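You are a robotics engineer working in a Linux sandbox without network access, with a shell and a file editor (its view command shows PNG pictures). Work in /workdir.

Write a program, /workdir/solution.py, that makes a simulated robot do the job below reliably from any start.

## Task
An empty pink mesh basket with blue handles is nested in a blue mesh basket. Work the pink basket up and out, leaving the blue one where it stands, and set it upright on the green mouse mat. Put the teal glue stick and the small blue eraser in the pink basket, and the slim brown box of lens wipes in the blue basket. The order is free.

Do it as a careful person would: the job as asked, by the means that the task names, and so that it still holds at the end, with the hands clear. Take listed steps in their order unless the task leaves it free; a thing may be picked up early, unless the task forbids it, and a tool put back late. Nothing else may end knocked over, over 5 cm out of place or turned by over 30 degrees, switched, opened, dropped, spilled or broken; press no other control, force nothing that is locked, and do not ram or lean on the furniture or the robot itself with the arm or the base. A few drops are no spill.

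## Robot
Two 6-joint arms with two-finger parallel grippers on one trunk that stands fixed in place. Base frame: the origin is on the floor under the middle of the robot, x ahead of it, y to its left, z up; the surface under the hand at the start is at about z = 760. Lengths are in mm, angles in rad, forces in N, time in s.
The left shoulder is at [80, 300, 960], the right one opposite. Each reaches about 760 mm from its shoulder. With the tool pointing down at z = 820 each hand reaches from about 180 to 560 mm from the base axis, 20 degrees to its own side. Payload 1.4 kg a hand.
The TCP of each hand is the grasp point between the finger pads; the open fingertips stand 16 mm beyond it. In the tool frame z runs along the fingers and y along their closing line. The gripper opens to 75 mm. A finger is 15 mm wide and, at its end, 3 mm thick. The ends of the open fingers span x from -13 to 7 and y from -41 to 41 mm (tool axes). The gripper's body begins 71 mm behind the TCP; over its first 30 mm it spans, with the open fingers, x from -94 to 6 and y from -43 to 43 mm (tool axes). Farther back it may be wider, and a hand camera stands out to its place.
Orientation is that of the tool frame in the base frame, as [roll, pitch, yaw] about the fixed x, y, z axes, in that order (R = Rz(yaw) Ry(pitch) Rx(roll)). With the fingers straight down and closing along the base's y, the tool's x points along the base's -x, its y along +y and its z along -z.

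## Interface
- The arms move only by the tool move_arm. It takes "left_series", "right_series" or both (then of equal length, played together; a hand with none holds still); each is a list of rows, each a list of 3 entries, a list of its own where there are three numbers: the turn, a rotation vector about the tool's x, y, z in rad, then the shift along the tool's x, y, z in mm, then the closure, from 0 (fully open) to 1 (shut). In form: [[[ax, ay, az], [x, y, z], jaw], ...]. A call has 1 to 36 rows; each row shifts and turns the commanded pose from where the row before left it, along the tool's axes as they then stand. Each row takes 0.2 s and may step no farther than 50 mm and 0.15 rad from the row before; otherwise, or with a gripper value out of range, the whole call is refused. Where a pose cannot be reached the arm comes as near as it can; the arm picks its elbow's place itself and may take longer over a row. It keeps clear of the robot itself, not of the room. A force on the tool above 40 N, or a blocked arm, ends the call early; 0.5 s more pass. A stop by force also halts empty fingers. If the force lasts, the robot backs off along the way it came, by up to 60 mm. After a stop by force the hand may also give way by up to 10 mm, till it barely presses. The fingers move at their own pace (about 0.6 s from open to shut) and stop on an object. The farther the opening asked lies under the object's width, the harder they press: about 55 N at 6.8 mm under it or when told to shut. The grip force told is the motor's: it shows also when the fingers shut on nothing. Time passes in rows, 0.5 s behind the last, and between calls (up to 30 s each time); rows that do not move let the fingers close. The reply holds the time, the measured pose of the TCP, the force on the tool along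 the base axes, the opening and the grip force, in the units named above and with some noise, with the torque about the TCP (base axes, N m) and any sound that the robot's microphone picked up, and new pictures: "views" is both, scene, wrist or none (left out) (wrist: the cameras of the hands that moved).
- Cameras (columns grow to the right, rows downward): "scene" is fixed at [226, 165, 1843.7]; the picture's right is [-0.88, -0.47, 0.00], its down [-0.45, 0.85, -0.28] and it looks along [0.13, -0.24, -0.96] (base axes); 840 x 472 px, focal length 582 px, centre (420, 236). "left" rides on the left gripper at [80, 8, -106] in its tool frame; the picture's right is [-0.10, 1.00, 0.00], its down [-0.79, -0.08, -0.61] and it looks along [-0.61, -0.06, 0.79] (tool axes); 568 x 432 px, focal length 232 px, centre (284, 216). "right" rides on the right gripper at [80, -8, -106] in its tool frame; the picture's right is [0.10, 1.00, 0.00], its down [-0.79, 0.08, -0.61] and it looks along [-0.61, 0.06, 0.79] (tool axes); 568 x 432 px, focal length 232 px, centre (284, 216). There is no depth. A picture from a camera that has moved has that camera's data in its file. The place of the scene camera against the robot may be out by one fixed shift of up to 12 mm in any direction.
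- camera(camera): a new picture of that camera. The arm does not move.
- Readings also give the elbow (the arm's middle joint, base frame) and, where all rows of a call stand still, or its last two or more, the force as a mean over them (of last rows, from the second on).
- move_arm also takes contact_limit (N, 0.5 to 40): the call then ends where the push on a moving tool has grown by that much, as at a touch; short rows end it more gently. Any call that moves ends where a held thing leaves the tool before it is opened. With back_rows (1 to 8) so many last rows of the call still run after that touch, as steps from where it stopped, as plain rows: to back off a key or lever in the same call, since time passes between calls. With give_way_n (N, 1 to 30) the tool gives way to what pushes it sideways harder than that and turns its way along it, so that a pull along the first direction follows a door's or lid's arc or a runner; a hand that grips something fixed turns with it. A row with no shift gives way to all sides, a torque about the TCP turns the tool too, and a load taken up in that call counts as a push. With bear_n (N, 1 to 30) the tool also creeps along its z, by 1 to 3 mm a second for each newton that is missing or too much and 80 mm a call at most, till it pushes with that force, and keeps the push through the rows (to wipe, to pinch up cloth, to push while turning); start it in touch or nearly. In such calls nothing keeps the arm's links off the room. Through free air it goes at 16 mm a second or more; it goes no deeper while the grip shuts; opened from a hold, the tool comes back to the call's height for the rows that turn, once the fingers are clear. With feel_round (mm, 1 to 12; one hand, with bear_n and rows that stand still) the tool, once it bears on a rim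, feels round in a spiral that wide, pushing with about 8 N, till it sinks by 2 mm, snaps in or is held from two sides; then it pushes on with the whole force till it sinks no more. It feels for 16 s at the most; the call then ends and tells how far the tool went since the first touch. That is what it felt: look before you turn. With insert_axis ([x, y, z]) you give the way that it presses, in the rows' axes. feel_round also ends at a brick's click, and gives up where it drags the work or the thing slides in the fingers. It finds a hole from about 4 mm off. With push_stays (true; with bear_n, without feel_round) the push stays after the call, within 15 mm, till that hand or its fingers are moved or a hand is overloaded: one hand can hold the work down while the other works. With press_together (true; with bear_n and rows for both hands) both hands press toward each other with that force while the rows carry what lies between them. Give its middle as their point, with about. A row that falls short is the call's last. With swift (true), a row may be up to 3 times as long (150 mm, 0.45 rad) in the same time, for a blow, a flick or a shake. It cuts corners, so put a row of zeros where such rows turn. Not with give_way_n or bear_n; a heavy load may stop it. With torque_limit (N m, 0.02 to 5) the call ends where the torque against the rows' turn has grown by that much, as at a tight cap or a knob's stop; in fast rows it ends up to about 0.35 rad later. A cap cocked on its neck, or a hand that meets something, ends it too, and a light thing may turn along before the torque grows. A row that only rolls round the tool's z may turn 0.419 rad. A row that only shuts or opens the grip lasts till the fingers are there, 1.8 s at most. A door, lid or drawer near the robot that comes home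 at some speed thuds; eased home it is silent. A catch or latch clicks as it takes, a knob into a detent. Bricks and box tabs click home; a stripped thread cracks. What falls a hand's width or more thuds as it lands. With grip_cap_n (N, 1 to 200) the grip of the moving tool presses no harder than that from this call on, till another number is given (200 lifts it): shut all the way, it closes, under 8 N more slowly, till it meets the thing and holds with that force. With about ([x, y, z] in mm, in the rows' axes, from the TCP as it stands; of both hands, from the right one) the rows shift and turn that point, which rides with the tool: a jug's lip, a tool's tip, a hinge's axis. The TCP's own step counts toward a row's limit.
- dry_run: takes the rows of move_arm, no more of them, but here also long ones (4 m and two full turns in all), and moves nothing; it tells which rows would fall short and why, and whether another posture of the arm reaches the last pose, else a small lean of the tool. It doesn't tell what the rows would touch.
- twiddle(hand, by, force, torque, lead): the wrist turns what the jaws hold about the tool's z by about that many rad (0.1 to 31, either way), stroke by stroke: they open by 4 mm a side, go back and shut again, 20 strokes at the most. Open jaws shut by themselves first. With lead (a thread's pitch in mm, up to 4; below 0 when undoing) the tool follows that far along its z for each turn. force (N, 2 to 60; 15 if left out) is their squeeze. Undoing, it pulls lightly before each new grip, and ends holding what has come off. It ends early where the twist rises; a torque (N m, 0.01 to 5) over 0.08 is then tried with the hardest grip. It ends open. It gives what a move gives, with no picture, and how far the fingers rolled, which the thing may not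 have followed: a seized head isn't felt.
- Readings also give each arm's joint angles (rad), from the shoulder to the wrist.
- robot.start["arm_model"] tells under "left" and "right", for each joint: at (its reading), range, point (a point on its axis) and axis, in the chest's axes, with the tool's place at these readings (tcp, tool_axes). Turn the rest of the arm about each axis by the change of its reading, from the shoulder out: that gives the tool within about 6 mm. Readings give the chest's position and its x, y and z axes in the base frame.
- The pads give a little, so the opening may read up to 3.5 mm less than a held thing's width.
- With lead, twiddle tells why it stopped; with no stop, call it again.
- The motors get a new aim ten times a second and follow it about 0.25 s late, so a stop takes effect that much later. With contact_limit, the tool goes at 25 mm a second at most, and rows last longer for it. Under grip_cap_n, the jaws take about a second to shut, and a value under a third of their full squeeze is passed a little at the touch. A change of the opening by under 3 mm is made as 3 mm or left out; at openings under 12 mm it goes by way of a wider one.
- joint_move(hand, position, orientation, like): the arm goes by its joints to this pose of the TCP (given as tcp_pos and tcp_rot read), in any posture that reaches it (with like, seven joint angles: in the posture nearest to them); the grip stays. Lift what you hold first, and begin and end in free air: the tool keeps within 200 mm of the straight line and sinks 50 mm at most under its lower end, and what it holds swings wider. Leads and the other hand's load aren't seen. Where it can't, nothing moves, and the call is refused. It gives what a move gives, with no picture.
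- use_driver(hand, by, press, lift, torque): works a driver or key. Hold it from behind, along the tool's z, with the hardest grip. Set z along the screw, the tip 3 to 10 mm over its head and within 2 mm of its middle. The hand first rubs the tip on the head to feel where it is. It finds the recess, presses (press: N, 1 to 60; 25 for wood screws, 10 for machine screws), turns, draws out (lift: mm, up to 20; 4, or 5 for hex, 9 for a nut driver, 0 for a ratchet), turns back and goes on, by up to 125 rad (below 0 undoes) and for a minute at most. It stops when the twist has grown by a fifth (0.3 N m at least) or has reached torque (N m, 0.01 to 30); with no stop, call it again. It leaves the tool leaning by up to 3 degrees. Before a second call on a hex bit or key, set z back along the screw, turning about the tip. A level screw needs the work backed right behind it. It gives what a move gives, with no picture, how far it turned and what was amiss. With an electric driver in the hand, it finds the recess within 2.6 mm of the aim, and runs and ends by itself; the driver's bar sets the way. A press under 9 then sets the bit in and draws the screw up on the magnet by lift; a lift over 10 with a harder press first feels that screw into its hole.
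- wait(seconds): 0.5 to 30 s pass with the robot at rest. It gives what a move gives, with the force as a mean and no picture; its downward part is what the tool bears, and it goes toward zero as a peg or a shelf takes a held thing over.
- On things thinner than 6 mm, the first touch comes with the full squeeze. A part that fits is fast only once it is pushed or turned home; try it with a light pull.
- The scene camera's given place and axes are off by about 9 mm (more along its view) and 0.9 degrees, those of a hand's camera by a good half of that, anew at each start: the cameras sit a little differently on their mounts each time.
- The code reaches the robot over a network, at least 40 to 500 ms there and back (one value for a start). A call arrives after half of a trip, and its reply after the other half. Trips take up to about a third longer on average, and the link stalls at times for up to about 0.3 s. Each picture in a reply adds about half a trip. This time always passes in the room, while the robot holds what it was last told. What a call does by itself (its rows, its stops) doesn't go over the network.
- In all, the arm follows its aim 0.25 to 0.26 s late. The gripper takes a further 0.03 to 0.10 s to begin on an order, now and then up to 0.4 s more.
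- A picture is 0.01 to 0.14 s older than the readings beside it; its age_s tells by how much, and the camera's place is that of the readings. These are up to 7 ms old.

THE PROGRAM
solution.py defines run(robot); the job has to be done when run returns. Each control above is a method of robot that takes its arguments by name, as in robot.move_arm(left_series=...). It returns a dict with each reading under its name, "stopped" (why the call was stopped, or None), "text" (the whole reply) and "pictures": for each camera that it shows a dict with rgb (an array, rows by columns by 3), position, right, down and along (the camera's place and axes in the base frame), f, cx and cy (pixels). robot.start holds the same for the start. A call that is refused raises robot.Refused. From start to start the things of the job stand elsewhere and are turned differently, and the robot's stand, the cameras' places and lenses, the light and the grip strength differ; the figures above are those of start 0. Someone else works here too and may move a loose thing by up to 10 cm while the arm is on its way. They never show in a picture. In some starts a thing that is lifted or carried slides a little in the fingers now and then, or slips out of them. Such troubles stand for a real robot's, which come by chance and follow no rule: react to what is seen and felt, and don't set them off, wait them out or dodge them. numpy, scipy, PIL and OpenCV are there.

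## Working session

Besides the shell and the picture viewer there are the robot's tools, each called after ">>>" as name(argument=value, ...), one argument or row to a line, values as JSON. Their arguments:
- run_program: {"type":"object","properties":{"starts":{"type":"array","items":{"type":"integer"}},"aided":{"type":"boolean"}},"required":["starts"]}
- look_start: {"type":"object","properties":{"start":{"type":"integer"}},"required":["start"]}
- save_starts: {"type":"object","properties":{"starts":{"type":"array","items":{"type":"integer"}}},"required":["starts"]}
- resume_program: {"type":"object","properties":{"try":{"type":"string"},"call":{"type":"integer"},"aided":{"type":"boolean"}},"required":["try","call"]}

Start 0 reads:
t: 0.0
left_tcp_pos: [396.8, 300.4, 885.6]
left_tcp_rot: [-3.136, 0.0, 3.141]
left_contact_force: [-0.4, 0.1, -0.5]
left_moment: [0.02, 0.01, -0.02]
left_opening: 75.0
left_gripper_force: 0.1
left_joint angles: [-0.003, 0.466, 0.0, 1.627, 1.049, 1.566, -0.003]
left_elbow: [199.1, 301.0, 1196.1]
right_tcp_pos: [398.2, -301.1, 884.4]
right_tcp_rot: [3.136, 0.005, 3.14]
right_contact_force: [0.1, -0.3, 0.6]
right_moment: [0.01, 0.0, -0.01]
right_opening: 75.0
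right_gripper_force: 0.0
right_joint angles: [-0.005, 0.466, 0.0, 1.628, 1.04, 1.566, -0.003]
right_elbow: [199.0, -301.0, 1196.0]
chest position: [-0.0, 0.0, 960.1]
chest axes: [[1.0, 0.0, 0.0], [0.0, 1.0, 0.0], [0.0, 0.0, 1.0]]
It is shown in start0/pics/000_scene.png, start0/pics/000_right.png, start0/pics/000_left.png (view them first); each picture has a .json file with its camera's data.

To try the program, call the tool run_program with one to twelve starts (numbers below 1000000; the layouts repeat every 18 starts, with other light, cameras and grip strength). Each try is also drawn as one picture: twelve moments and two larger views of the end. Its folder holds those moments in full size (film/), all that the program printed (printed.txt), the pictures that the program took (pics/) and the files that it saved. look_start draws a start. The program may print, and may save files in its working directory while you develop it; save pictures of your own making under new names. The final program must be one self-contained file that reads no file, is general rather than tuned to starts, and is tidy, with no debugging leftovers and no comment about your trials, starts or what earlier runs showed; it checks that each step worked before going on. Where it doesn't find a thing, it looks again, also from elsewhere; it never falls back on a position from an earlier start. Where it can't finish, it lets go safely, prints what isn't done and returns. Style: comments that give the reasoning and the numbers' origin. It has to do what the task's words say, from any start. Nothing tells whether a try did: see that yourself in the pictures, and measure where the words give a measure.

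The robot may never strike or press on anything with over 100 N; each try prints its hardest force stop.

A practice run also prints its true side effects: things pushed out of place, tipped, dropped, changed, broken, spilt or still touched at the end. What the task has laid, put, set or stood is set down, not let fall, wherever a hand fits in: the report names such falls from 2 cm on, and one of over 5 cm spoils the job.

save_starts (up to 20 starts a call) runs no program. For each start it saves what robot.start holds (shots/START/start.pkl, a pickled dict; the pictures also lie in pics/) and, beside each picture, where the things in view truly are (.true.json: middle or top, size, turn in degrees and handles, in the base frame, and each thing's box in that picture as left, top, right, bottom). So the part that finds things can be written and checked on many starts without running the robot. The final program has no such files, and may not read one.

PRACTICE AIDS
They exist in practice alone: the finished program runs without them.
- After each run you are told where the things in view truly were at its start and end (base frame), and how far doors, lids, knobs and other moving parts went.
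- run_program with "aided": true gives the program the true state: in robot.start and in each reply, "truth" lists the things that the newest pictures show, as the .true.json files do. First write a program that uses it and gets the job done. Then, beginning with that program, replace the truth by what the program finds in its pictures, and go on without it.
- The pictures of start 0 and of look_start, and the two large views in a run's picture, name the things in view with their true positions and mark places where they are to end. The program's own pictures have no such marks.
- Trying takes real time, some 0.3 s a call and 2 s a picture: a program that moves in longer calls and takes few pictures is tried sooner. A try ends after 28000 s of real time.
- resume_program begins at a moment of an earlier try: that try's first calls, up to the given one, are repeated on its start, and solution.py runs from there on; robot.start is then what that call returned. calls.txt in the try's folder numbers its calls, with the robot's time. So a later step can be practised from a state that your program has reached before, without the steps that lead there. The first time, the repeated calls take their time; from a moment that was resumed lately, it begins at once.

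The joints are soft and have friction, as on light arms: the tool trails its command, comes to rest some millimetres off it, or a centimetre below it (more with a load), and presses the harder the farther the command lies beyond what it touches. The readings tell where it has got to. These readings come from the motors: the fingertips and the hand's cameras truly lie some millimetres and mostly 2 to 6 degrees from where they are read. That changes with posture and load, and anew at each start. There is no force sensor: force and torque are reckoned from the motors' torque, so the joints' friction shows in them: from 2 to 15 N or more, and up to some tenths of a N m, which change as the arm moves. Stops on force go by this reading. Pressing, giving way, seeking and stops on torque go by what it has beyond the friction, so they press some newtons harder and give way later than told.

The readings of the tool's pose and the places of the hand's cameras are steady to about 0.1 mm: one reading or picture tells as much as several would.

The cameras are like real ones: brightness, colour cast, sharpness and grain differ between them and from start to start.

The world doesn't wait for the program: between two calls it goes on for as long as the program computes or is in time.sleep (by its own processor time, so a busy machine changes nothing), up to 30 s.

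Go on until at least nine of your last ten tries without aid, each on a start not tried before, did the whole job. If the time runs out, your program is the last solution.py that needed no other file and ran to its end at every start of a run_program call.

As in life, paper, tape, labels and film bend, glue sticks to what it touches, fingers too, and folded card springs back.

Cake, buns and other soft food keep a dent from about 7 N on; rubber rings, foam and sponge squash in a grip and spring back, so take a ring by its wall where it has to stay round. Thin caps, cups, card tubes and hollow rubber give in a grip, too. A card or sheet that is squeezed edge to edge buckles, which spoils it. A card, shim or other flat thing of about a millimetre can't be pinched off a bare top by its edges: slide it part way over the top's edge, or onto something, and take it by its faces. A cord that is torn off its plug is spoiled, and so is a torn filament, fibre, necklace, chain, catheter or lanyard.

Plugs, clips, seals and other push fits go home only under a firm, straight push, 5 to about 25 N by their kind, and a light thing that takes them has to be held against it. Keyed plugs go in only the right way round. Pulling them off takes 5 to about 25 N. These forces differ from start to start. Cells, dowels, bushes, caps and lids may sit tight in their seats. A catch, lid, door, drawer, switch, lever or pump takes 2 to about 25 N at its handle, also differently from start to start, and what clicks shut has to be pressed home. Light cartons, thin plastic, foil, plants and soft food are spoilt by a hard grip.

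```bash
cd /workdir && ls -laR . | head -50 && cat start0/pics/*.json; nproc; free -g; python3 -V; python3 -c "import cv2, scipy, numpy; print(cv2.__version__, scipy.__version__, numpy.__version__)"; pip list 2>/dev/null
```

```text
.:
total 16
drwxr-xr-x  4 agent agent 4096 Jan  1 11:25 .
drwxr-xr-x 22 root  root  4096 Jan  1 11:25 ..
drwxr-xr-x  2 agent agent 4096 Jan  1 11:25 pics
drwxr-xr-x  3 agent agent 4096 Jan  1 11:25 start0

./pics:
total 8
drwxr-xr-x 2 agent agent 4096 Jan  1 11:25 .
drwxr-xr-x 4 agent agent 4096 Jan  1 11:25 ..

./start0:
total 12
drwxr-xr-x 3 agent agent 4096 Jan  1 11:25 .
drwxr-xr-x 4 agent agent 4096 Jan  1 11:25 ..
drwxr-xr-x 2 agent agent 4096 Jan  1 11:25 pics

./start0/pics:
total 1104
drwxr-xr-x 2 agent agent   4096 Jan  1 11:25 .
drwxr-xr-x 3 agent agent   4096 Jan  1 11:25 ..
-rw-r--r-- 1 agent agent    196 Jan  1  1970 000_left.json
-rw-r--r-- 1 agent agent 307006 Jan  1  1970 000_left.png
-rw-r--r-- 1 agent agent    196 Jan  1  1970 000_right.json
-rw-r--r-- 1 agent agent 283917 Jan  1  1970 000_right.png
-rw-r--r-- 1 agent agent    197 Jan  1  1970 000_scene.json
-rw-r--r-- 1 agent agent 513276 Jan  1  1970 000_scene.png
{"position": [316.8, 309.3, 992.0], "right": [0.0983, 0.9951, -0.0061], "down": [0.7871, -0.0741, 0.6123], "along": [0.6088, -0.065, -0.7906], "f": 231.5, "cx": 284.0, "cy": 216.0, "age_s": 0.116}{"position": [318.5, -309.7, 990.5], "right": [-0.0954, 0.9955, 0.0043], "down": [0.7841, 0.0725, 0.6163], "along": [0.6131, 0.0622, -0.7875], "f": 231.5, "cx": 284.0, "cy": 216.0, "age_s": 0.132}{"position": [226.0, 165.0, 1843.7], "right": [-0.8826, -0.4702, 0.0], "down": [-0.4519, 0.8483, -0.2758], "along": [0.1297, -0.2434, -0.9612], "f": 582.1, "cx": 420.0, "cy": 236.0, "age_s": 0.106}2
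               total        used        free      shared  buff/cache   available
Mem:               3           0           3           0           0           3
Swap:              0           0           0
Python 3.13.15
4.12.0 1.16.1 2.3.5
```

View /workdir/start0/pics/000_scene.png

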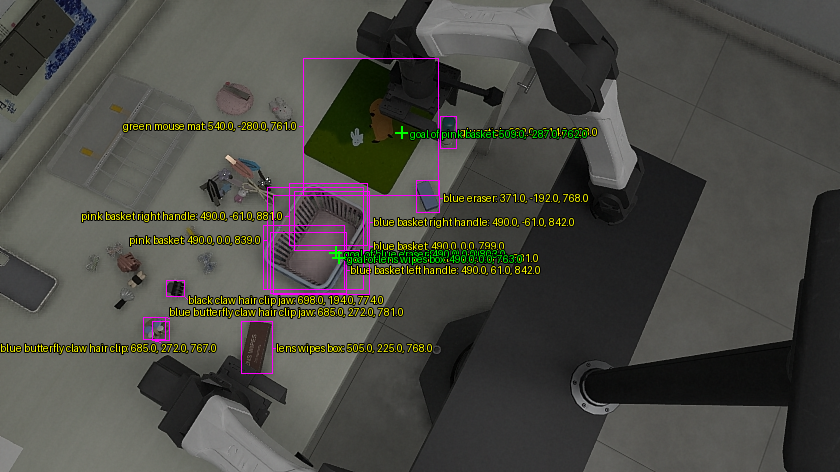

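View /workdir/start0/pics/000_left.png

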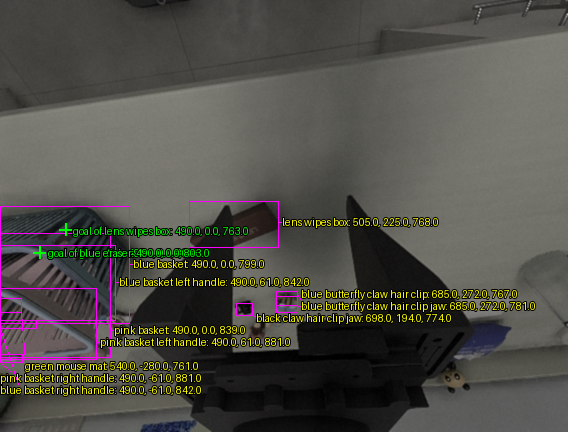

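View /workdir/start0/pics/000_right.png

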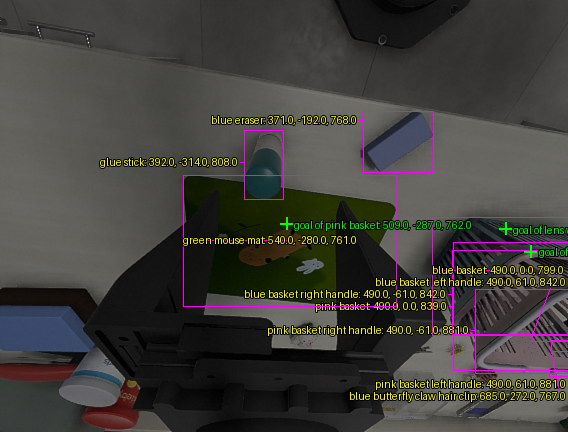

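>>> save_starts(
  starts=[0,1,2,3,4,5,6,7,8,9,10,11,12,13,14,15,16,17],
)

```text
shots/0: start.pkl, pics/000_scene.true.json, pics/000_right.true.json, pics/000_left.true.json
shots/1: start.pkl, pics/000_scene.true.json, pics/000_right.true.json, pics/000_left.true.json
shots/2: start.pkl, pics/000_scene.true.json, pics/000_right.true.json, pics/000_left.true.json
shots/3: start.pkl, pics/000_scene.true.json, pics/000_right.true.json, pics/000_left.true.json
shots/4: start.pkl, pics/000_scene.true.json, pics/000_right.true.json, pics/000_left.true.json
shots/5: start.pkl, pics/000_scene.true.json, pics/000_right.true.json, pics/000_left.true.json
shots/6: start.pkl, pics/000_scene.true.json, pics/000_right.true.json, pics/000_left.true.json
shots/7: start.pkl, pics/000_scene.true.json, pics/000_right.true.json, pics/000_left.true.json
shots/8: start.pkl, pics/000_scene.true.json, pics/000_right.true.json, pics/000_left.true.json
shots/9: start.pkl, pics/000_scene.true.json, pics/000_right.true.json, pics/000_left.true.json
shots/10: start.pkl, pics/000_scene.true.json, pics/000_right.true.json, pics/000_left.true.json
shots/11: start.pkl, pics/000_scene.true.json, pics/000_right.true.json, pics/000_left.true.json
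shots/12: start.pkl, pics/000_scene.true.json, pics/000_right.true.json, pics/000_left.true.json
shots/13: start.pkl, pics/000_scene.true.json, pics/000_right.true.json, pics/000_left.true.json
shots/14: start.pkl, pics/000_scene.true.json, pics/000_right.true.json, pics/000_left.true.json
shots/15: start.pkl, pics/000_scene.true.json, pics/000_right.true.json, pics/000_left.true.json
shots/16: start.pkl, pics/000_scene.true.json, pics/000_right.true.json, pics/000_left.true.json
shots/17: start.pkl, pics/000_scene.true.json, pics/000_right.true.json, pics/000_left.true.json
```

```bash
cd /workdir && ls -R shots/0 && cat shots/0/pics/000_scene.true.json && python3 -c "
import pickle
s=pickle.load(open('shots/0/start.pkl','rb'))
for k,v in s.items():
    if k=='pictures':
        for c,p in v.items(): print(c,{a:(b if a!='rgb' else b.shape) for a,b in p.items()})
    else: print(k,':',v)
"
```

```text
shots/0:
pics
start.pkl

shots/0/pics:
000_left.json
000_left.png
000_left.true.json
000_right.json
000_right.png
000_right.true.json
000_scene.json
000_scene.png
000_scene.true.json
{"time_s": 0.0, "things": [{"name": "pink basket", "centre": [490.0, 0.0, 839.0], "size": [162.0, 126.0, 79.0], "yaw": -90.0, "tilt": 0, "foot_top_z": [800.0, 879.0], "box": [267, 187, 363, 289]}, {"name": "green mouse mat", "top": [509.0, -287.0, 762.0], "size": [200.0, 120.0], "yaw": -88.0}, {"name": "glue stick", "centre": [392.0, -314.0, 808.0], "size": [25.0, 24.0, 97.0], "yaw": 148.0, "tilt": 0, "foot_top_z": [760.0, 857.0], "box": [440, 116, 456, 148]}, {"name": "pink basket", "top": [490.0, 0.0, 803.0], "size": [116.0, 72.0], "yaw": -90.0}, {"name": "blue eraser", "centre": [371.0, -192.0, 768.0], "size": [27.0, 56.0, 16.0], "yaw": 50.0, "tilt": 0, "foot_top_z": [760.0, 776.0], "box":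 [416, 180, 439, 212]}, {"name": "lens wipes box", "centre": [505.0, 225.0, 768.0], "size": [112.0, 36.0, 17.0], "yaw": -71.0, "tilt": 0, "foot_top_z": [760.0, 777.0], "box": [241, 321, 272, 373]}, {"name": "blue basket", "top": [490.0, 0.0, 763.0], "size": [122.0, 82.0], "yaw": -90.0}, {"name": "green mouse mat", "centre": [540.0, -280.0, 761.0], "size": [250.0, 199.0, 2.0], "yaw": -90.0, "tilt": 0, "foot_top_z": [760.0, 762.0], "box": [303, 58, 438, 195]}, {"name": "pink basket right handle", "centre": [490.0, -61.0, 881.0], "handles": [[490.0, -80.0, 881.0]], "moves": "turns", "axis": [-1.0, 0.0, 0.0], "pivot": [490.0, -18.0, 881.0], "now": -0.0, "shut_open": [0.0, 100.0], "box": [289, 183, 367, 245]}, {"name": "pink basket left handle", "centre": [490.0, 61.0, 881.0], "handles": [[490.0, 79.0, 881.0]], "moves": "turns", "axis": [1.0, 0.0, 0.0], "pivot": [490.0, 18.0, 881.0], "now": -0.0, "shut_open": [0.0, 100.0], "box": [263, 225, 344, 289]}, {"name": "blue basket right handle", "centre": [490.0, -61.0, 842.0], "handles": [[490.0, -80.0, 842.0]], "moves": "turns", "axis": [-1.0, 0.0, 0.0], "pivot": [490.0, -18.0, 842.0], "now": -0.0, "shut_open": [0.0, 100.0], "box": [294, 191, 369, 250]}, {"name": "blue basket left handle", "centre": [490.0, 61.0, 842.0], "handles": [[490.0, 79.0, 842.0]], "moves": "turns", "axis": [1.0, 0.0, 0.0], "pivot": [490.0, 18.0, 842.0], "now": -0.0, "shut_open": [0.0, 100.0], "box": [270, 232, 346, 293]}, {"name": "blue butterfly claw hair clip jaw", "centre": [685.0, 272.0, 781.0], "handles": [[699.0, 265.0, 780.0]], "moves": "turns", "axis": [0.42, 0.91, 0.04], "pivot": [690.0, 269.0, 773.0], "now": -0.0, "shut_open": [0.0, 52.0], "box": [143, 317, 165, 339]}, {"name": "blue butterfly claw hair clip", "centre": [685.0, 272.0, 767.0], "size":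 [38.0, 16.0, 33.0], "yaw": -115.0, "tilt": 91, "foot_top_z": [759.0, 776.0], "box": [152, 321, 169, 340]}, {"name": "blue basket", "centre": [490.0, 0.0, 799.0], "size": [162.0, 126.0, 79.0], "yaw": -90.0, "tilt": 0, "foot_top_z": [760.0, 839.0], "box": [273, 195, 369, 294]}, {"name": "black claw hair clip jaw", "centre": [698.0, 194.0, 774.0], "handles": [[709.0, 198.0, 774.0]], "moves": "turns", "axis": [-0.34, 0.94, 0.0], "pivot": [701.0, 195.0, 769.0], "now": -0.0, "shut_open": [0.0, 52.0], "box": [166, 280, 184, 296]}]}stopped : None
text : t: 0.0
left_tcp_pos: [396.8, 300.4, 885.6]
left_tcp_rot: [-3.136, 0.0, 3.141]
left_contact_force: [-0.4, 0.1, -0.5]
left_moment: [0.02, 0.01, -0.02]
left_opening: 75.0
left_gripper_force: 0.1
left_joint angles: [-0.003, 0.466, 0.0, 1.627, 1.049, 1.566, -0.003]
left_elbow: [199.1, 301.0, 1196.1]
right_tcp_pos: [398.2, -301.1, 884.4]
right_tcp_rot: [3.136, 0.005, 3.14]
right_contact_force: [0.1, -0.3, 0.6]
right_moment: [0.01, 0.0, -0.01]
right_opening: 75.0
right_gripper_force: 0.0
right_joint angles: [-0.005, 0.466, 0.0, 1.628, 1.04, 1.566, -0.003]
right_elbow: [199.0, -301.0, 1196.0]
chest position: [-0.0, 0.0, 960.1]
chest axes: [[1.0, 0.0, 0.0], [0.0, 1.0, 0.0], [0.0, 0.0, 1.0]]
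t : 0.0
left_tcp_pos : [396.8, 300.4, 885.6]
left_tcp_rot : [-3.136, 0.0, 3.141]
left_contact_force : [-0.4, 0.1, -0.5]
left_moment : [0.02, 0.01, -0.02]
left_opening : 75.0
left_gripper_force : 0.1
left_joint angles : [-0.003, 0.466, 0.0, 1.627, 1.049, 1.566, -0.003]
left_elbow : [199.1, 301.0, 1196.1]
right_tcp_pos : [398.2, -301.1, 884.4]
right_tcp_rot : [3.136, 0.005, 3.14]
right_contact_force : [0.1, -0.3, 0.6]
right_moment : [0.01, 0.0, -0.01]
right_opening : 75.0
right_gripper_force : 0.0
right_joint angles : [-0.005, 0.466, 0.0, 1.628, 1.04, 1.566, -0.003]
right_elbow : [199.0, -301.0, 1196.0]
chest position : [-0.0, 0.0, 960.1]
chest axes : [[1.0, 0.0, 0.0], [0.0, 1.0, 0.0], [0.0, 0.0, 1.0]]
scene {'position': array([ 226. ,  165. , 1843.7]), 'right': array([-0.8826, -0.4702,  0.    ]), 'down': array([-0.4519,  0.8483, -0.2758]), 'along': array([ 0.1297, -0.2434, -0.9612]), 'f': 582.1, 'cx': 420.0, 'cy': 236.0, 'age_s': 0.106, 'rgb': (472, 840, 3)}
right {'position': array([ 318.5, -309.7,  990.5]), 'right': array([-0.0954,  0.9955,  0.0043]), 'down': array([0.7841, 0.0725, 0.6163]), 'along': array([ 0.6131,  0.0622, -0.7875]), 'f': 231.5, 'cx': 284.0, 'cy': 216.0, 'age_s': 0.132, 'rgb': (432, 568, 3)}
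left {'position': array([316.8, 309.3, 992. ]), 'right': array([ 0.0983,  0.9951, -0.0061]), 'down': array([ 0.7871, -0.0741,  0.6123]), 'along': array([ 0.6088, -0.065 , -0.7906]), 'f': 231.5, 'cx': 284.0, 'cy': 216.0, 'age_s': 0.116, 'rgb': (432, 568, 3)}
arm_model : {'left': {'at': [-0.00419, 0.46565, 0.0, 1.62665, 1.04929, 1.56486, -0.00401], 'range': [[-2.58309, 3.01942], [-1.53589, 2.05949], [0.0, 0.0], [0.03491, 3.05433], [-1.53589, 1.53589], [0.03491, 3.10669], [-2.05949, 2.05949]], 'point': [[60.0, 300.0, -40.9], [80.0, 300.1, 0.0], [80.0, 300.1, 0.0], [198.5, 300.6, 235.9], [440.9, 301.6, 165.9], [480.4, 301.8, 91.9], [440.9, 301.4, 56.6]], 'axis': [[0.0, 0.0, -1.0], [-0.0042, 1.0, 0.0], [0.0, 0.0, 0.0], [-0.0042, 1.0, 0.0], [-0.0042, 1.0, 0.0], [1.0, 0.0042, 0.0001], [-0.0001, 0.006, 1.0]], 'slides': [False, False, False, False, False, False, False], 'tcp': [396.9, 300.6, -74.4], 'tool_axes': [[-1.0, -0.0002, -0.0001], [-0.0002, 1.0, -0.006], [0.0001, -0.006, -1.0]]}, 'right': {'at': [-0.00471, 0.46653, 0.0, 1.62857, 1.04091, 1.56608, -0.00332], 'range': [[-2.58309, 3.01942], [-1.53589, 2.05949], [0.0, 0.0], [0.03491, 3.05433], [-1.53589, 1.53589], [0.03491, 3.10669], [-2.05949, 2.05949]], 'point': [[60.0, -300.0, -40.9], [80.0, -300.1, 0.0], [80.0, -300.1, 0.0], [198.7, -300.6, 235.8], [440.9, -301.8, 165.1], [480.8, -302.0, 91.3], [441.5, -301.7, 55.8]], 'axis': [[0.0, 0.0, 1.0], [0.0048, 1.0, 0.0], [0.0, 0.0, 0.0], [0.0048, 1.0, 0.0], [0.0048, 1.0, 0.0], [-1.0, 0.0048, -0.0056], [0.0057, 0.0047, -1.0]], 'slides': [False, False, False, False, False, False, False], 'tcp': [398.2, -301.0, -75.5], 'tool_axes': [[-1.0, 0.0014, -0.0057], [0.0014, 1.0, 0.0047], [0.0057, 0.0047, -1.0]]}}
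```

```bash
cd /workdir && cat > tab.py <<'E'
import json,sys,pickle,glob
for s in sorted(int(p.split('/')[1]) for p in glob.glob('shots/*')):
    T={}
    for c in ('scene','left','right'):
        for t in json.load(open(f'shots/{s}/pics/000_{c}.true.json'))['things']:
            k=t['name']+(' top' if 'top' in t else '')
            T.setdefault(k,t); T[k].setdefault('seen',[]).append(c[0])
    st=pickle.load(open(f'shots/{s}/start.pkl','rb'))
    print('==',s, st['left_tcp_pos'],st['right_tcp_pos'],st['chest position'],st['pictures']['scene']['position'],st['pictures']['scene']['f'],st['pictures']['left']['f'])
    for k in ['pink basket','blue basket','green mouse mat','green mouse mat top','glue stick','blue eraser','lens wipes box']:
        t=T.get(k)
        if t: print('   ',k,t.get('centre',t.get('top')),t['size'],t['yaw'],t.get('tilt'),t.get('foot_top_z'),''.join(t['seen']))
        else: print('   ',k,'UNSEEN')
    print('   others',[ (k,T[k].get('now')) for k in T if 'basket' not in k and k not in ['green mouse mat','green mouse mat top','glue stick','blue eraser','lens wipes box']])
E
python3 tab.py
python3 -c "
from PIL import Image
for j in range(3):
    im=Image.new('RGB',(1680,472*3))
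    for i in range(6):
        im.paste(Image.open(f'shots/{j*6+i}/pics/000_scene.png'),(840*(i%2),472*(i//2)))
    im.save(f'pics/m{j}.png')
"
```

```text
== 0 [396.8, 300.4, 885.6] [398.2, -301.1, 884.4] [-0.0, 0.0, 960.1] [ 226.   165.  1843.7] 582.1 231.5
    pink basket [490.0, 0.0, 839.0] [162.0, 126.0, 79.0] -90.0 0 [800.0, 879.0] slr
    blue basket [490.0, 0.0, 799.0] [162.0, 126.0, 79.0] -90.0 0 [760.0, 839.0] slr
    green mouse mat [540.0, -280.0, 761.0] [250.0, 199.0, 2.0] -90.0 0 [760.0, 762.0] slr
    green mouse mat top [509.0, -287.0, 762.0] [200.0, 120.0] -88.0 None None slr
    glue stick [392.0, -314.0, 808.0] [25.0, 24.0, 97.0] 148.0 0 [760.0, 857.0] slr
    blue eraser [371.0, -192.0, 768.0] [27.0, 56.0, 16.0] 50.0 0 [760.0, 776.0] slr
    lens wipes box [505.0, 225.0, 768.0] [112.0, 36.0, 17.0] -71.0 0 [760.0, 777.0] slr
   others [('blue butterfly claw hair clip jaw', -0.0), ('blue butterfly claw hair clip', None), ('black claw hair clip jaw', -0.0)]
== 1 [398.1, 300.3, 885.2] [396.8, -299.3, 884.3] [0.0, -0.0, 960.0] [ 804.3  585.5 1567. ] 505.5 231.5
    pink basket [540.0, 100.0, 839.0] [162.0, 126.0, 79.0] -90.0 0 [800.0, 879.0] slr
    blue basket [540.0, 100.0, 799.0] [162.0, 126.0, 79.0] -90.0 0 [760.0, 839.0] slr
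    green mouse mat [590.0, -180.0, 761.0] [250.0, 199.0, 2.0] -90.0 0 [760.0, 762.0] slr
    green mouse mat top [559.0, -187.0, 762.0] [200.0, 120.0] -88.0 None None slr
    glue stick [456.0, -104.0, 808.0] [25.0, 24.0, 97.0] 122.0 0 [760.0, 857.0] slr
    blue eraser [434.0, -303.0, 768.0] [27.0, 56.0, 16.0] 105.0 0 [760.0, 776.0] slr
    lens wipes box [499.0, 366.0, 768.0] [112.0, 36.0, 17.0] -100.0 0 [760.0, 777.0] slr
   others [('blue bow hair clip', None), ('blue butterfly claw hair clip jaw', -0.0), ('blue butterfly claw hair clip', None)]
== 2 [397.6, 302.8, 891.2] [399.1, -300.9, 888.8] [0.1, 0.0, 959.9] [ 185.1 -166.9 1834.4] 648.4 231.5
    pink basket [440.0, 100.0, 839.0] [162.0, 126.0, 79.0] -90.0 0 [800.0, 879.0] slr
    blue basket [440.0, 100.0, 799.0] [162.0, 126.0, 79.0] -90.0 0 [760.0, 839.0] slr
    green mouse mat [490.0, -180.0, 761.0] [250.0, 199.0, 2.0] -90.0 0 [760.0, 762.0] slr
    green mouse mat top [459.0, -187.0, 762.0] [200.0, 120.0] -88.0 None None slr
    glue stick [318.0, 12.0, 808.0] [25.0, 24.0, 97.0] -137.0 0 [760.0, 857.0] slr
    blue eraser [342.0, -81.0, 768.0] [27.0, 56.0, 16.0] 155.0 0 [760.0, 776.0] slr
    lens wipes box [392.0, 379.0, 768.0] [112.0, 36.0, 17.0] 164.0 0 [760.0, 777.0] slr
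   others [('blue bow hair clip', None), ('blue butterfly claw hair clip jaw', -0.0), ('black claw hair clip jaw', -0.0)]
== 3 [398.0, 298.7, 884.6] [397.3, -299.5, 884.2] [0.0, -0.1, 960.0] [ 167.3  351.8 2187.4] 648.4 231.5
    pink basket [490.0, 100.0, 839.0] [162.0, 126.0, 79.0] -90.0 0 [800.0, 879.0] slr
    blue basket [490.0, 100.0, 799.0] [162.0, 126.0, 79.0] -90.0 0 [760.0, 839.0] slr
    green mouse mat [540.0, -180.0, 761.0] [250.0, 199.0, 2.0] -90.0 0 [760.0, 762.0] slr
    green mouse mat top [509.0, -187.0, 762.0] [200.0, 120.0] -88.0 None None slr
    glue stick [386.0, -27.0, 808.0] [25.0, 24.0, 97.0] 15.0 0 [760.0, 857.0] slr
    blue eraser [407.0, -192.0, 768.0] [27.0, 56.0, 16.0] -81.0 0 [760.0, 776.0] slr
    lens wipes box [463.0, 418.0, 768.0] [112.0, 36.0, 17.0] -163.0 0 [760.0, 777.0] slr
   others [('blue bow hair clip', None), ('blue butterfly claw hair clip jaw', -0.0), ('blue butterfly claw hair clip', None)]
== 4 [393.3, 300.8, 888.3] [397.9, -299.1, 884.9] [0.1, 0.1, 960.0] [ 199.2  166.4 1839.8] 648.4 231.5
    pink basket [490.0, 0.0, 839.0] [162.0, 126.0, 79.0] -90.0 0 [800.0, 879.0] slr
    blue basket [490.0, 0.0, 799.0] [162.0, 126.0, 79.0] -90.0 0 [760.0, 839.0] slr
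    green mouse mat [540.0, -280.0, 761.0] [250.0, 199.0, 2.0] -90.0 0 [760.0, 762.0] slr
    green mouse mat top [509.0, -287.0, 762.0] [200.0, 120.0] -88.0 None None slr
    glue stick [399.0, -200.0, 808.0] [25.0, 24.0, 97.0] 43.0 0 [760.0, 857.0] slr
    blue eraser [364.0, -362.0, 768.0] [27.0, 56.0, 16.0] 120.0 0 [760.0, 776.0] slr
    lens wipes box [519.0, 207.0, 768.0] [112.0, 36.0, 17.0] 16.0 0 [760.0, 777.0] slr
   others [('blue butterfly claw hair clip jaw', -0.0), ('blue butterfly claw hair clip', None), ('black claw hair clip jaw', -0.0)]
== 5 [393.4, 298.0, 890.1] [397.9, -299.8, 884.0] [0.0, -0.2, 960.1] [ -68.8 -103.1 2137.5] 648.4 231.5
    pink basket [440.0, 100.0, 839.0] [162.0, 126.0, 79.0] -90.0 0 [800.0, 879.0] slr
    blue basket [440.0, 100.0, 799.0] [162.0, 126.0, 79.0] -90.0 0 [760.0, 839.0] slr
    green mouse mat [490.0, -180.0, 761.0] [250.0, 199.0, 2.0] -90.0 0 [760.0, 762.0] slr
    green mouse mat top [459.0, -187.0, 762.0] [200.0, 120.0] -88.0 None None slr
    glue stick [436.0, -34.0, 808.0] [25.0, 24.0, 97.0] -145.0 0 [760.0, 857.0] slr
    blue eraser [328.0, -127.0, 768.0] [27.0, 56.0, 16.0] -45.0 0 [760.0, 776.0] slr
    lens wipes box [478.0, 297.0, 768.0] [112.0, 36.0, 17.0] -131.0 0 [760.0, 777.0] slr
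   others [('blue bow hair clip', None), ('blue bow hair clip jaw', -0.0), ('blue butterfly claw hair clip jaw', -0.0)]
== 6 [398.3, 302.7, 885.7] [396.3, -300.6, 884.4] [0.1, -0.1, 960.0] [  27.9  231.3 2113.3] 648.4 231.5
    pink basket [490.0, 50.0, 839.0] [162.0, 126.0, 79.0] -90.0 0 [800.0, 879.0] slr
    blue basket [490.0, 50.0, 799.0] [162.0, 126.0, 79.0] -90.0 0 [760.0, 839.0] slr
    green mouse mat [540.0, -230.0, 761.0] [250.0, 199.0, 2.0] -90.0 0 [760.0, 762.0] slr
    green mouse mat top [509.0, -237.0, 762.0] [200.0, 120.0] -88.0 None None slr
    glue stick [374.0, -166.0, 808.0] [25.0, 24.0, 97.0] -27.0 0 [760.0, 857.0] slr
    blue eraser [398.0, -354.0, 768.0] [27.0, 56.0, 16.0] -100.0 0 [760.0, 776.0] slr
    lens wipes box [365.0, 132.0, 768.0] [112.0, 36.0, 17.0] -89.0 0 [760.0, 777.0] slr
   others [('blue butterfly claw hair clip jaw', -0.0), ('blue butterfly claw hair clip', None), ('black claw hair clip jaw', -0.0)]
== 7 [396.0, 299.9, 886.1] [399.7, -299.2, 885.0] [0.1, 0.2, 960.1] [ -11.3   43.3 1815.6] 648.4 231.5
    pink basket [440.0, 0.0, 839.0] [162.0, 126.0, 79.0] -90.0 0 [800.0, 879.0] slr
    blue basket UNSEEN
    green mouse mat [490.0, -280.0, 761.0] [250.0, 199.0, 2.0] -90.0 0 [760.0, 762.0] slr
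    green mouse mat top [459.0, -287.0, 762.0] [200.0, 120.0] -88.0 None None slr
    glue stick [348.0, -149.0, 808.0] [25.0, 24.0, 97.0] 107.0 0 [760.0, 857.0] slr
    blue eraser [309.0, -290.0, 768.0] [27.0, 56.0, 16.0] -3.0 0 [760.0, 776.0] slr
    lens wipes box [477.0, 171.0, 768.0] [112.0, 36.0, 17.0] -167.0 0 [760.0, 777.0] slr
   others [('blue butterfly claw hair clip jaw', -0.0), ('blue butterfly claw hair clip', None), ('black claw hair clip jaw', -0.0), ('black claw hair clip', None)]
== 8 [396.4, 298.4, 885.7] [396.2, -299.6, 884.1] [0.1, -0.1, 960.0] [ 153.5  360.7 2216. ] 648.4 231.5
    pink basket [440.0, 100.0, 839.0] [162.0, 126.0, 79.0] -90.0 0 [800.0, 879.0] slr
    blue basket [440.0, 100.0, 799.0] [162.0, 126.0, 79.0] -90.0 0 [760.0, 839.0] slr
    green mouse mat [490.0, -180.0, 761.0] [250.0, 199.0, 2.0] -90.0 0 [760.0, 762.0] slr
    green mouse mat top [459.0, -187.0, 762.0] [200.0, 120.0] -88.0 None None slr
    glue stick [326.0, -59.0, 808.0] [25.0, 24.0, 97.0] 173.0 0 [760.0, 857.0] slr
    blue eraser [309.0, -174.0, 768.0] [27.0, 56.0, 16.0] 176.0 0 [760.0, 776.0] slr
    lens wipes box [372.0, 415.0, 768.0] [112.0, 36.0, 17.0] 62.0 0 [760.0, 777.0] slr
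   others [('blue bow hair clip', None), ('blue butterfly claw hair clip jaw', -0.0), ('black claw hair clip jaw', -0.0)]
== 9 [398.7, 300.1, 884.8] [397.7, -299.7, 884.4] [-0.1, -0.0, 960.0] [  83.8   64.3 1824.5] 648.4 231.5
    pink basket [440.0, 50.0, 839.0] [162.0, 126.0, 79.0] -90.0 0 [800.0, 879.0] slr
    blue basket [440.0, 50.0, 799.0] [162.0, 126.0, 79.0] -90.0 0 [760.0, 839.0] slr
    green mouse mat [490.0, -230.0, 761.0] [250.0, 199.0, 2.0] -90.0 0 [760.0, 762.0] slr
    green mouse mat top [459.0, -237.0, 762.0] [200.0, 120.0] -88.0 None None slr
    glue stick [431.0, -74.0, 808.0] [25.0, 24.0, 97.0] 13.0 0 [760.0, 857.0] slr
    blue eraser [331.0, -105.0, 768.0] [27.0, 56.0, 16.0] -137.0 0 [760.0, 776.0] slr
    lens wipes box [442.0, 209.0, 768.0] [112.0, 36.0, 17.0] -131.0 0 [760.0, 777.0] slr
   others [('blue butterfly claw hair clip jaw', -0.0), ('blue butterfly claw hair clip', None), ('black claw hair clip jaw', -0.0), ('black claw hair clip', None), ('blue bow hair clip', None)]
== 10 [399.5, 300.7, 885.0] [397.5, -303.0, 884.3] [-0.0, 0.3, 960.1] [ 222.8 -145.1 1831.1] 648.4 231.5
    pink basket [490.0, 100.0, 839.0] [162.0, 126.0, 79.0] -90.0 0 [800.0, 879.0] slr
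    blue basket [490.0, 100.0, 799.0] [162.0, 126.0, 79.0] -90.0 0 [760.0, 839.0] slr
    green mouse mat [540.0, -180.0, 761.0] [250.0, 199.0, 2.0] -90.0 0 [760.0, 762.0] slr
    green mouse mat top [509.0, -187.0, 762.0] [200.0, 120.0] -88.0 None None slr
    glue stick [352.0, 18.0, 808.0] [25.0, 24.0, 97.0] 167.0 0 [760.0, 857.0] slr
    blue eraser [382.0, -272.0, 768.0] [27.0, 56.0, 16.0] -56.0 0 [760.0, 776.0] slr
    lens wipes box [382.0, 326.0, 768.0] [112.0, 36.0, 17.0] -145.0 0 [760.0, 777.0] slr
   others [('blue bow hair clip', None), ('blue butterfly claw hair clip jaw', -0.0), ('blue butterfly claw hair clip', None)]
== 11 [396.1, 300.2, 885.1] [395.0, -300.6, 884.6] [0.0, -0.0, 959.9] [ 200.9 -221.8 1820. ] 582.7 231.5
    pink basket [490.0, 50.0, 839.0] [162.0, 126.0, 79.0] -90.0 0 [800.0, 879.0] slr
    blue basket [490.0, 50.0, 799.0] [162.0, 126.0, 79.0] -90.0 0 [760.0, 839.0] slr
    green mouse mat [540.0, -230.0, 761.0] [250.0, 199.0, 2.0] -90.0 0 [760.0, 762.0] slr
    green mouse mat top [509.0, -237.0, 762.0] [200.0, 120.0] -88.0 None None slr
    glue stick [384.0, -191.0, 808.0] [25.0, 24.0, 97.0] 56.0 0 [760.0, 857.0] slr
    blue eraser [379.0, -253.0, 768.0] [27.0, 56.0, 16.0] 165.0 0 [760.0, 776.0] slr
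    lens wipes box [513.0, 203.0, 768.0] [112.0, 36.0, 17.0] 66.0 0 [760.0, 777.0] slr
   others [('blue butterfly claw hair clip jaw', -0.0), ('blue butterfly claw hair clip', None), ('black claw hair clip jaw', -0.0)]
== 12 [396.6, 300.5, 885.1] [396.9, -299.6, 884.4] [0.2, -0.1, 960.1] [  49.4   95.8 1799.4] 648.4 231.5
    pink basket [490.0, 50.0, 839.0] [162.0, 126.0, 79.0] -90.0 0 [800.0, 879.0] slr
    blue basket [490.0, 50.0, 799.0] [162.0, 126.0, 79.0] -90.0 0 [760.0, 839.0] slr
    green mouse mat [540.0, -230.0, 761.0] [250.0, 199.0, 2.0] -90.0 0 [760.0, 762.0] slr
    green mouse mat top [509.0, -237.0, 762.0] [200.0, 120.0] -88.0 None None slr
    glue stick [428.0, -66.0, 808.0] [25.0, 24.0, 97.0] -171.0 0 [760.0, 857.0] slr
    blue eraser [371.0, -177.0, 768.0] [27.0, 56.0, 16.0] 67.0 0 [760.0, 776.0] slr
    lens wipes box [414.0, 247.0, 768.0] [112.0, 36.0, 17.0] -44.0 0 [760.0, 777.0] slr
   others [('blue butterfly claw hair clip jaw', -0.0), ('blue butterfly claw hair clip', None), ('black claw hair clip jaw', -0.0)]
== 13 [393.5, 299.9, 888.7] [397.6, -299.6, 884.7] [-0.1, -0.1, 960.1] [ 457.  -228.3 1837. ] 565.7 231.5
    pink basket [490.0, 50.0, 839.0] [162.0, 126.0, 79.0] -90.0 0 [800.0, 879.0] slr
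    blue basket [490.0, 50.0, 799.0] [162.0, 126.0, 79.0] -90.0 0 [760.0, 839.0] slr
    green mouse mat [540.0, -230.0, 761.0] [250.0, 199.0, 2.0] -90.0 0 [760.0, 762.0] slr
    green mouse mat top [509.0, -237.0, 762.0] [200.0, 120.0] -88.0 None None slr
    glue stick [363.0, -61.0, 808.0] [25.0, 24.0, 97.0] -74.0 0 [760.0, 857.0] slr
    blue eraser [389.0, -194.0, 768.0] [27.0, 56.0, 16.0] 67.0 0 [760.0, 776.0] slr
    lens wipes box [515.0, 296.0, 768.0] [112.0, 36.0, 17.0] -96.0 0 [760.0, 777.0] slr
   others [('blue butterfly claw hair clip jaw', -0.0), ('blue butterfly claw hair clip', None), ('blue bow hair clip', None)]
== 14 [397.1, 298.2, 885.5] [397.3, -299.8, 884.2] [0.1, 0.2, 960.0] [  86.1 -130.4 1861.1] 648.4 231.5
    pink basket [440.0, 50.0, 839.0] [162.0, 126.0, 79.0] -90.0 0 [800.0, 879.0] slr
    blue basket [440.0, 50.0, 799.0] [162.0, 126.0, 79.0] -90.0 0 [760.0, 839.0] slr
    green mouse mat [490.0, -230.0, 761.0] [250.0, 199.0, 2.0] -90.0 0 [760.0, 762.0] slr
    green mouse mat top [459.0, -237.0, 762.0] [200.0, 120.0] -88.0 None None slr
    glue stick [364.0, -174.0, 808.0] [25.0, 24.0, 97.0] -25.0 0 [760.0, 857.0] slr
    blue eraser [304.0, -135.0, 768.0] [27.0, 56.0, 16.0] -4.0 0 [760.0, 776.0] slr
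    lens wipes box [401.0, 335.0, 768.0] [112.0, 36.0, 17.0] -109.0 0 [760.0, 777.0] slr
   others [('blue butterfly claw hair clip jaw', -0.0), ('blue butterfly claw hair clip', None), ('black claw hair clip jaw', -0.0), ('black claw hair clip', None), ('blue bow hair clip', None)]
== 15 [398.0, 299.6, 885.8] [398.7, -299.4, 884.8] [-0.0, -0.0, 960.1] [  52.3  -22.9 1783. ] 648.4 231.5
    pink basket [540.0, 50.0, 839.0] [162.0, 126.0, 79.0] -90.0 0 [800.0, 879.0] slr
    blue basket [540.0, 50.0, 799.0] [162.0, 126.0, 79.0] -90.0 0 [760.0, 839.0] slr
    green mouse mat [590.0, -230.0, 761.0] [250.0, 199.0, 2.0] -90.0 0 [760.0, 762.0] slr
    green mouse mat top [559.0, -237.0, 762.0] [200.0, 120.0] -88.0 None None slr
    glue stick [448.0, -46.0, 808.0] [25.0, 24.0, 97.0] 1.0 0 [760.0, 857.0] slr
    blue eraser [432.0, -243.0, 768.0] [27.0, 56.0, 16.0] 144.0 0 [760.0, 776.0] slr
    lens wipes box [472.0, 235.0, 768.0] [112.0, 36.0, 17.0] -154.0 0 [760.0, 777.0] slr
   others [('blue butterfly claw hair clip jaw', -0.0), ('blue butterfly claw hair clip', None), ('blue bow hair clip', None)]
== 16 [396.6, 299.7, 885.4] [398.0, -303.2, 884.5] [0.0, 0.1, 959.9] [ 184.1   87.8 1810.9] 648.4 231.5
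    pink basket [490.0, 100.0, 839.0] [162.0, 126.0, 79.0] -90.0 0 [800.0, 879.0] slr
    blue basket [490.0, 100.0, 799.0] [162.0, 126.0, 79.0] -90.0 0 [760.0, 839.0] slr
    green mouse mat [540.0, -180.0, 761.0] [250.0, 199.0, 2.0] -90.0 0 [760.0, 762.0] slr
    green mouse mat top [509.0, -187.0, 762.0] [200.0, 120.0] -88.0 None None slr
    glue stick [355.0, 59.0, 808.0] [25.0, 24.0, 97.0] -40.0 0 [760.0, 857.0] slr
    blue eraser [399.0, -123.0, 768.0] [27.0, 56.0, 16.0] 122.0 0 [760.0, 776.0] slr
    lens wipes box [462.0, 254.0, 768.0] [112.0, 36.0, 17.0] 100.0 0 [760.0, 777.0] slr
   others [('blue bow hair clip', None), ('blue butterfly claw hair clip jaw', -0.0), ('blue butterfly claw hair clip', None)]
== 17 [395.0, 302.8, 890.9] [397.9, -303.1, 884.5] [-0.0, 0.1, 960.0] [  33.4  -95.6 1800.9] 648.4 231.5
    pink basket [490.0, 0.0, 839.0] [162.0, 126.0, 79.0] -90.0 0 [800.0, 879.0] slr
    blue basket [490.0, 0.0, 799.0] [162.0, 126.0, 79.0] -90.0 0 [760.0, 839.0] slr
    green mouse mat [540.0, -280.0, 761.0] [250.0, 199.0, 2.0] -90.0 0 [760.0, 762.0] slr
    green mouse mat top [509.0, -287.0, 762.0] [200.0, 120.0] -88.0 None None slr
    glue stick [418.0, -207.0, 808.0] [25.0, 24.0, 97.0] -141.0 0 [760.0, 857.0] slr
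    blue eraser [411.0, -287.0, 768.0] [27.0, 56.0, 16.0] -163.0 0 [760.0, 776.0] slr
    lens wipes box [443.0, 255.0, 768.0] [112.0, 36.0, 17.0] -154.0 0 [760.0, 777.0] slr
   others [('blue butterfly claw hair clip jaw', -0.0), ('blue butterfly claw hair clip', None), ('black claw hair clip jaw', -0.0)]
```

View /workdir/pics/m0.png

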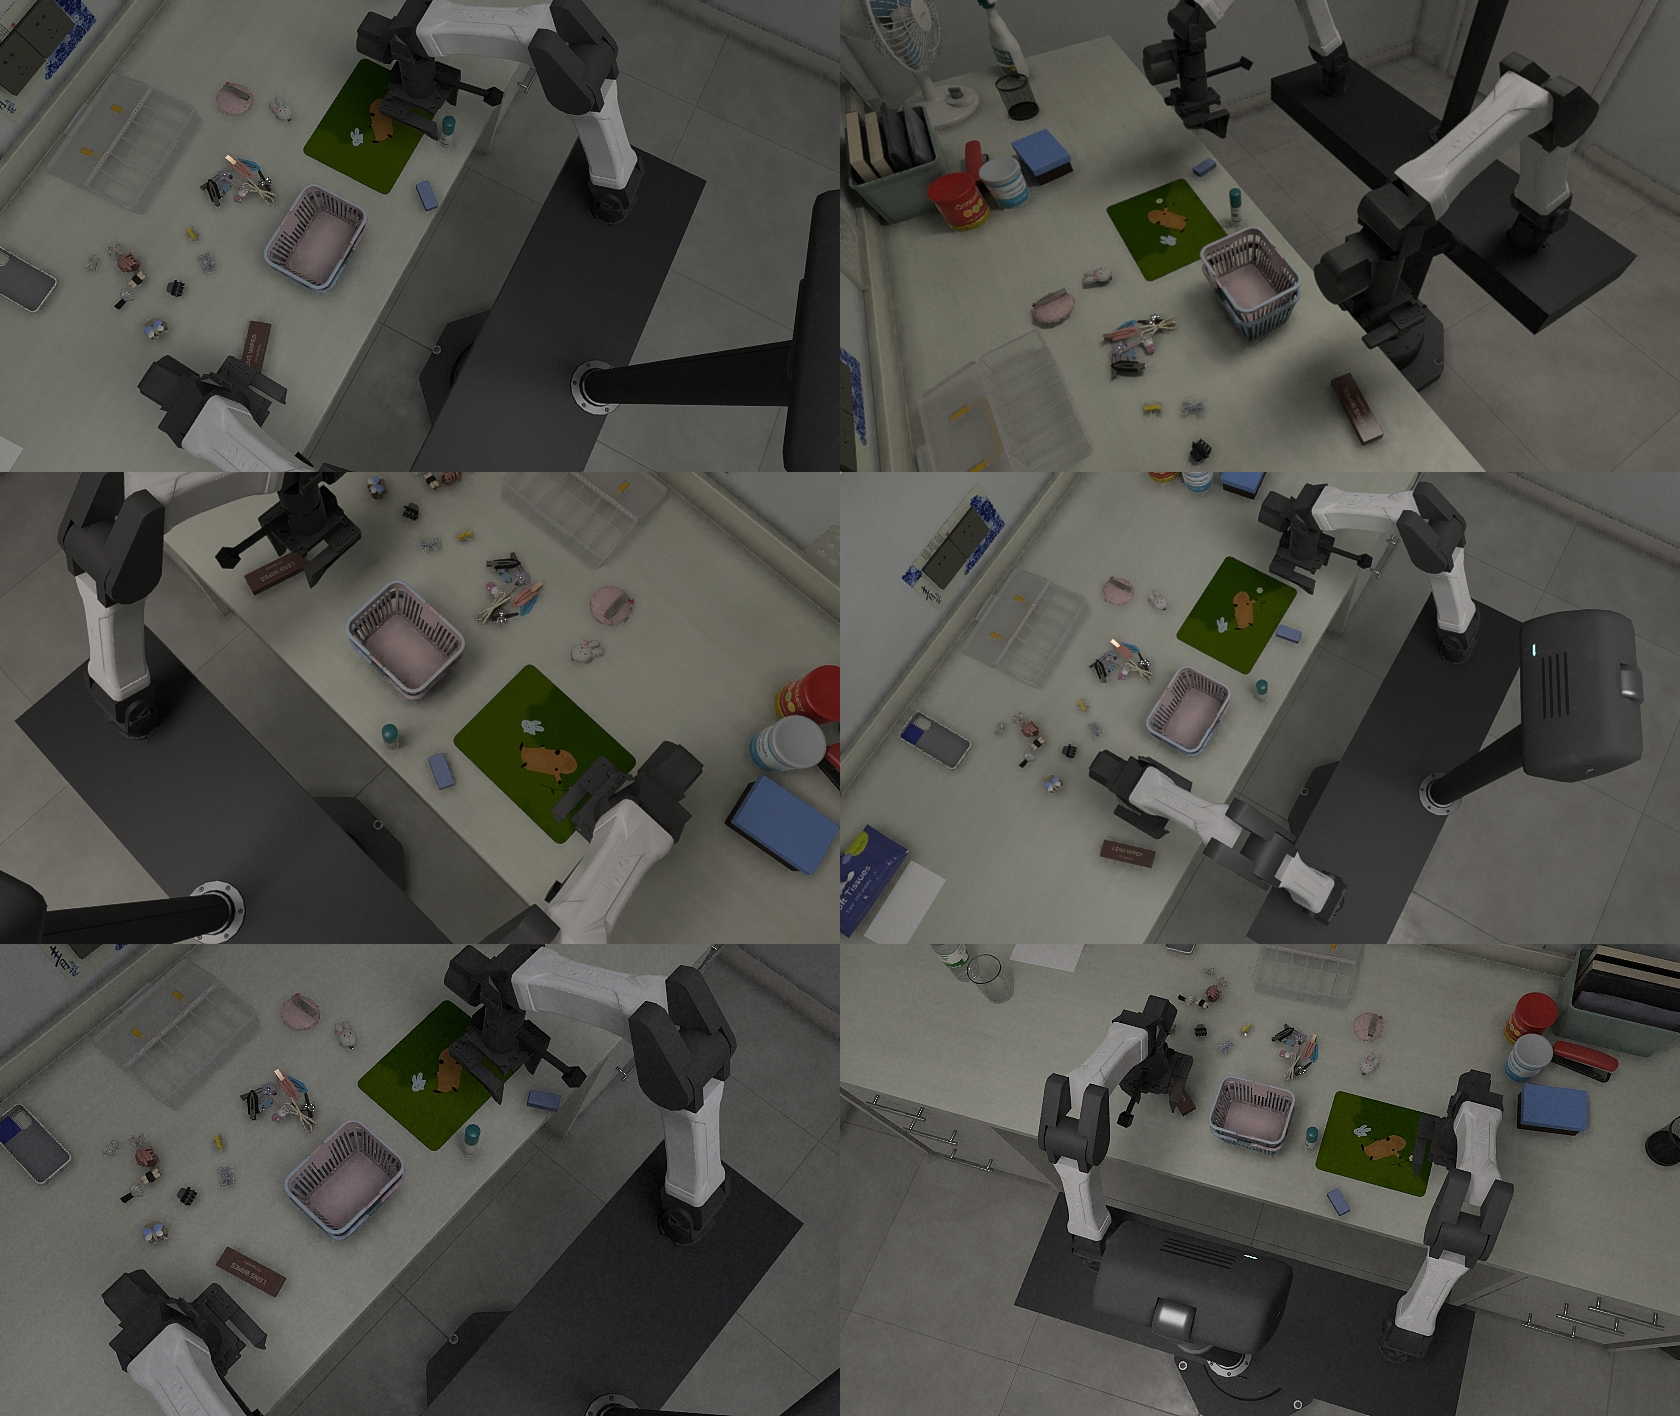

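```bash
cd /workdir && python3 -c "
from PIL import Image
import json
im=Image.new('RGB',(1600,1200))
for i,s in enumerate([1,2,4,7]):
    T=json.load(open(f'shots/{s}/pics/000_scene.true.json'))['things']
    b=[t for t in T if t['name']=='pink basket' and 'box' in t][0]['box']
    cx,cy=(b[0]+b[2])//2,(b[1]+b[3])//2+8
    c=Image.open(f'shots/{s}/pics/000_scene.png').crop((cx-100,cy-75,cx+100,cy+75)).resize((800,600),Image.BICUBIC)
    c=c.point(lambda v:min(255,int(v*1.7)))
    im.paste(c,(800*(i%2),600*(i//2)))
im.save('pics/b.png')
im=Image.new('RGB',(568*3,432*2))
for i,(s,c) in enumerate([(2,'left'),(3,'left'),(8,'left'),(0,'right'),(4,'right'),(7,'right')]):
    im.paste(Image.open(f'shots/{s}/pics/000_{c}.png').point(lambda v:min(255,int(v*1.7))),(568*(i%3),432*(i//3)))
im.save('pics/w.png')
"
```

```text
(no output)
```

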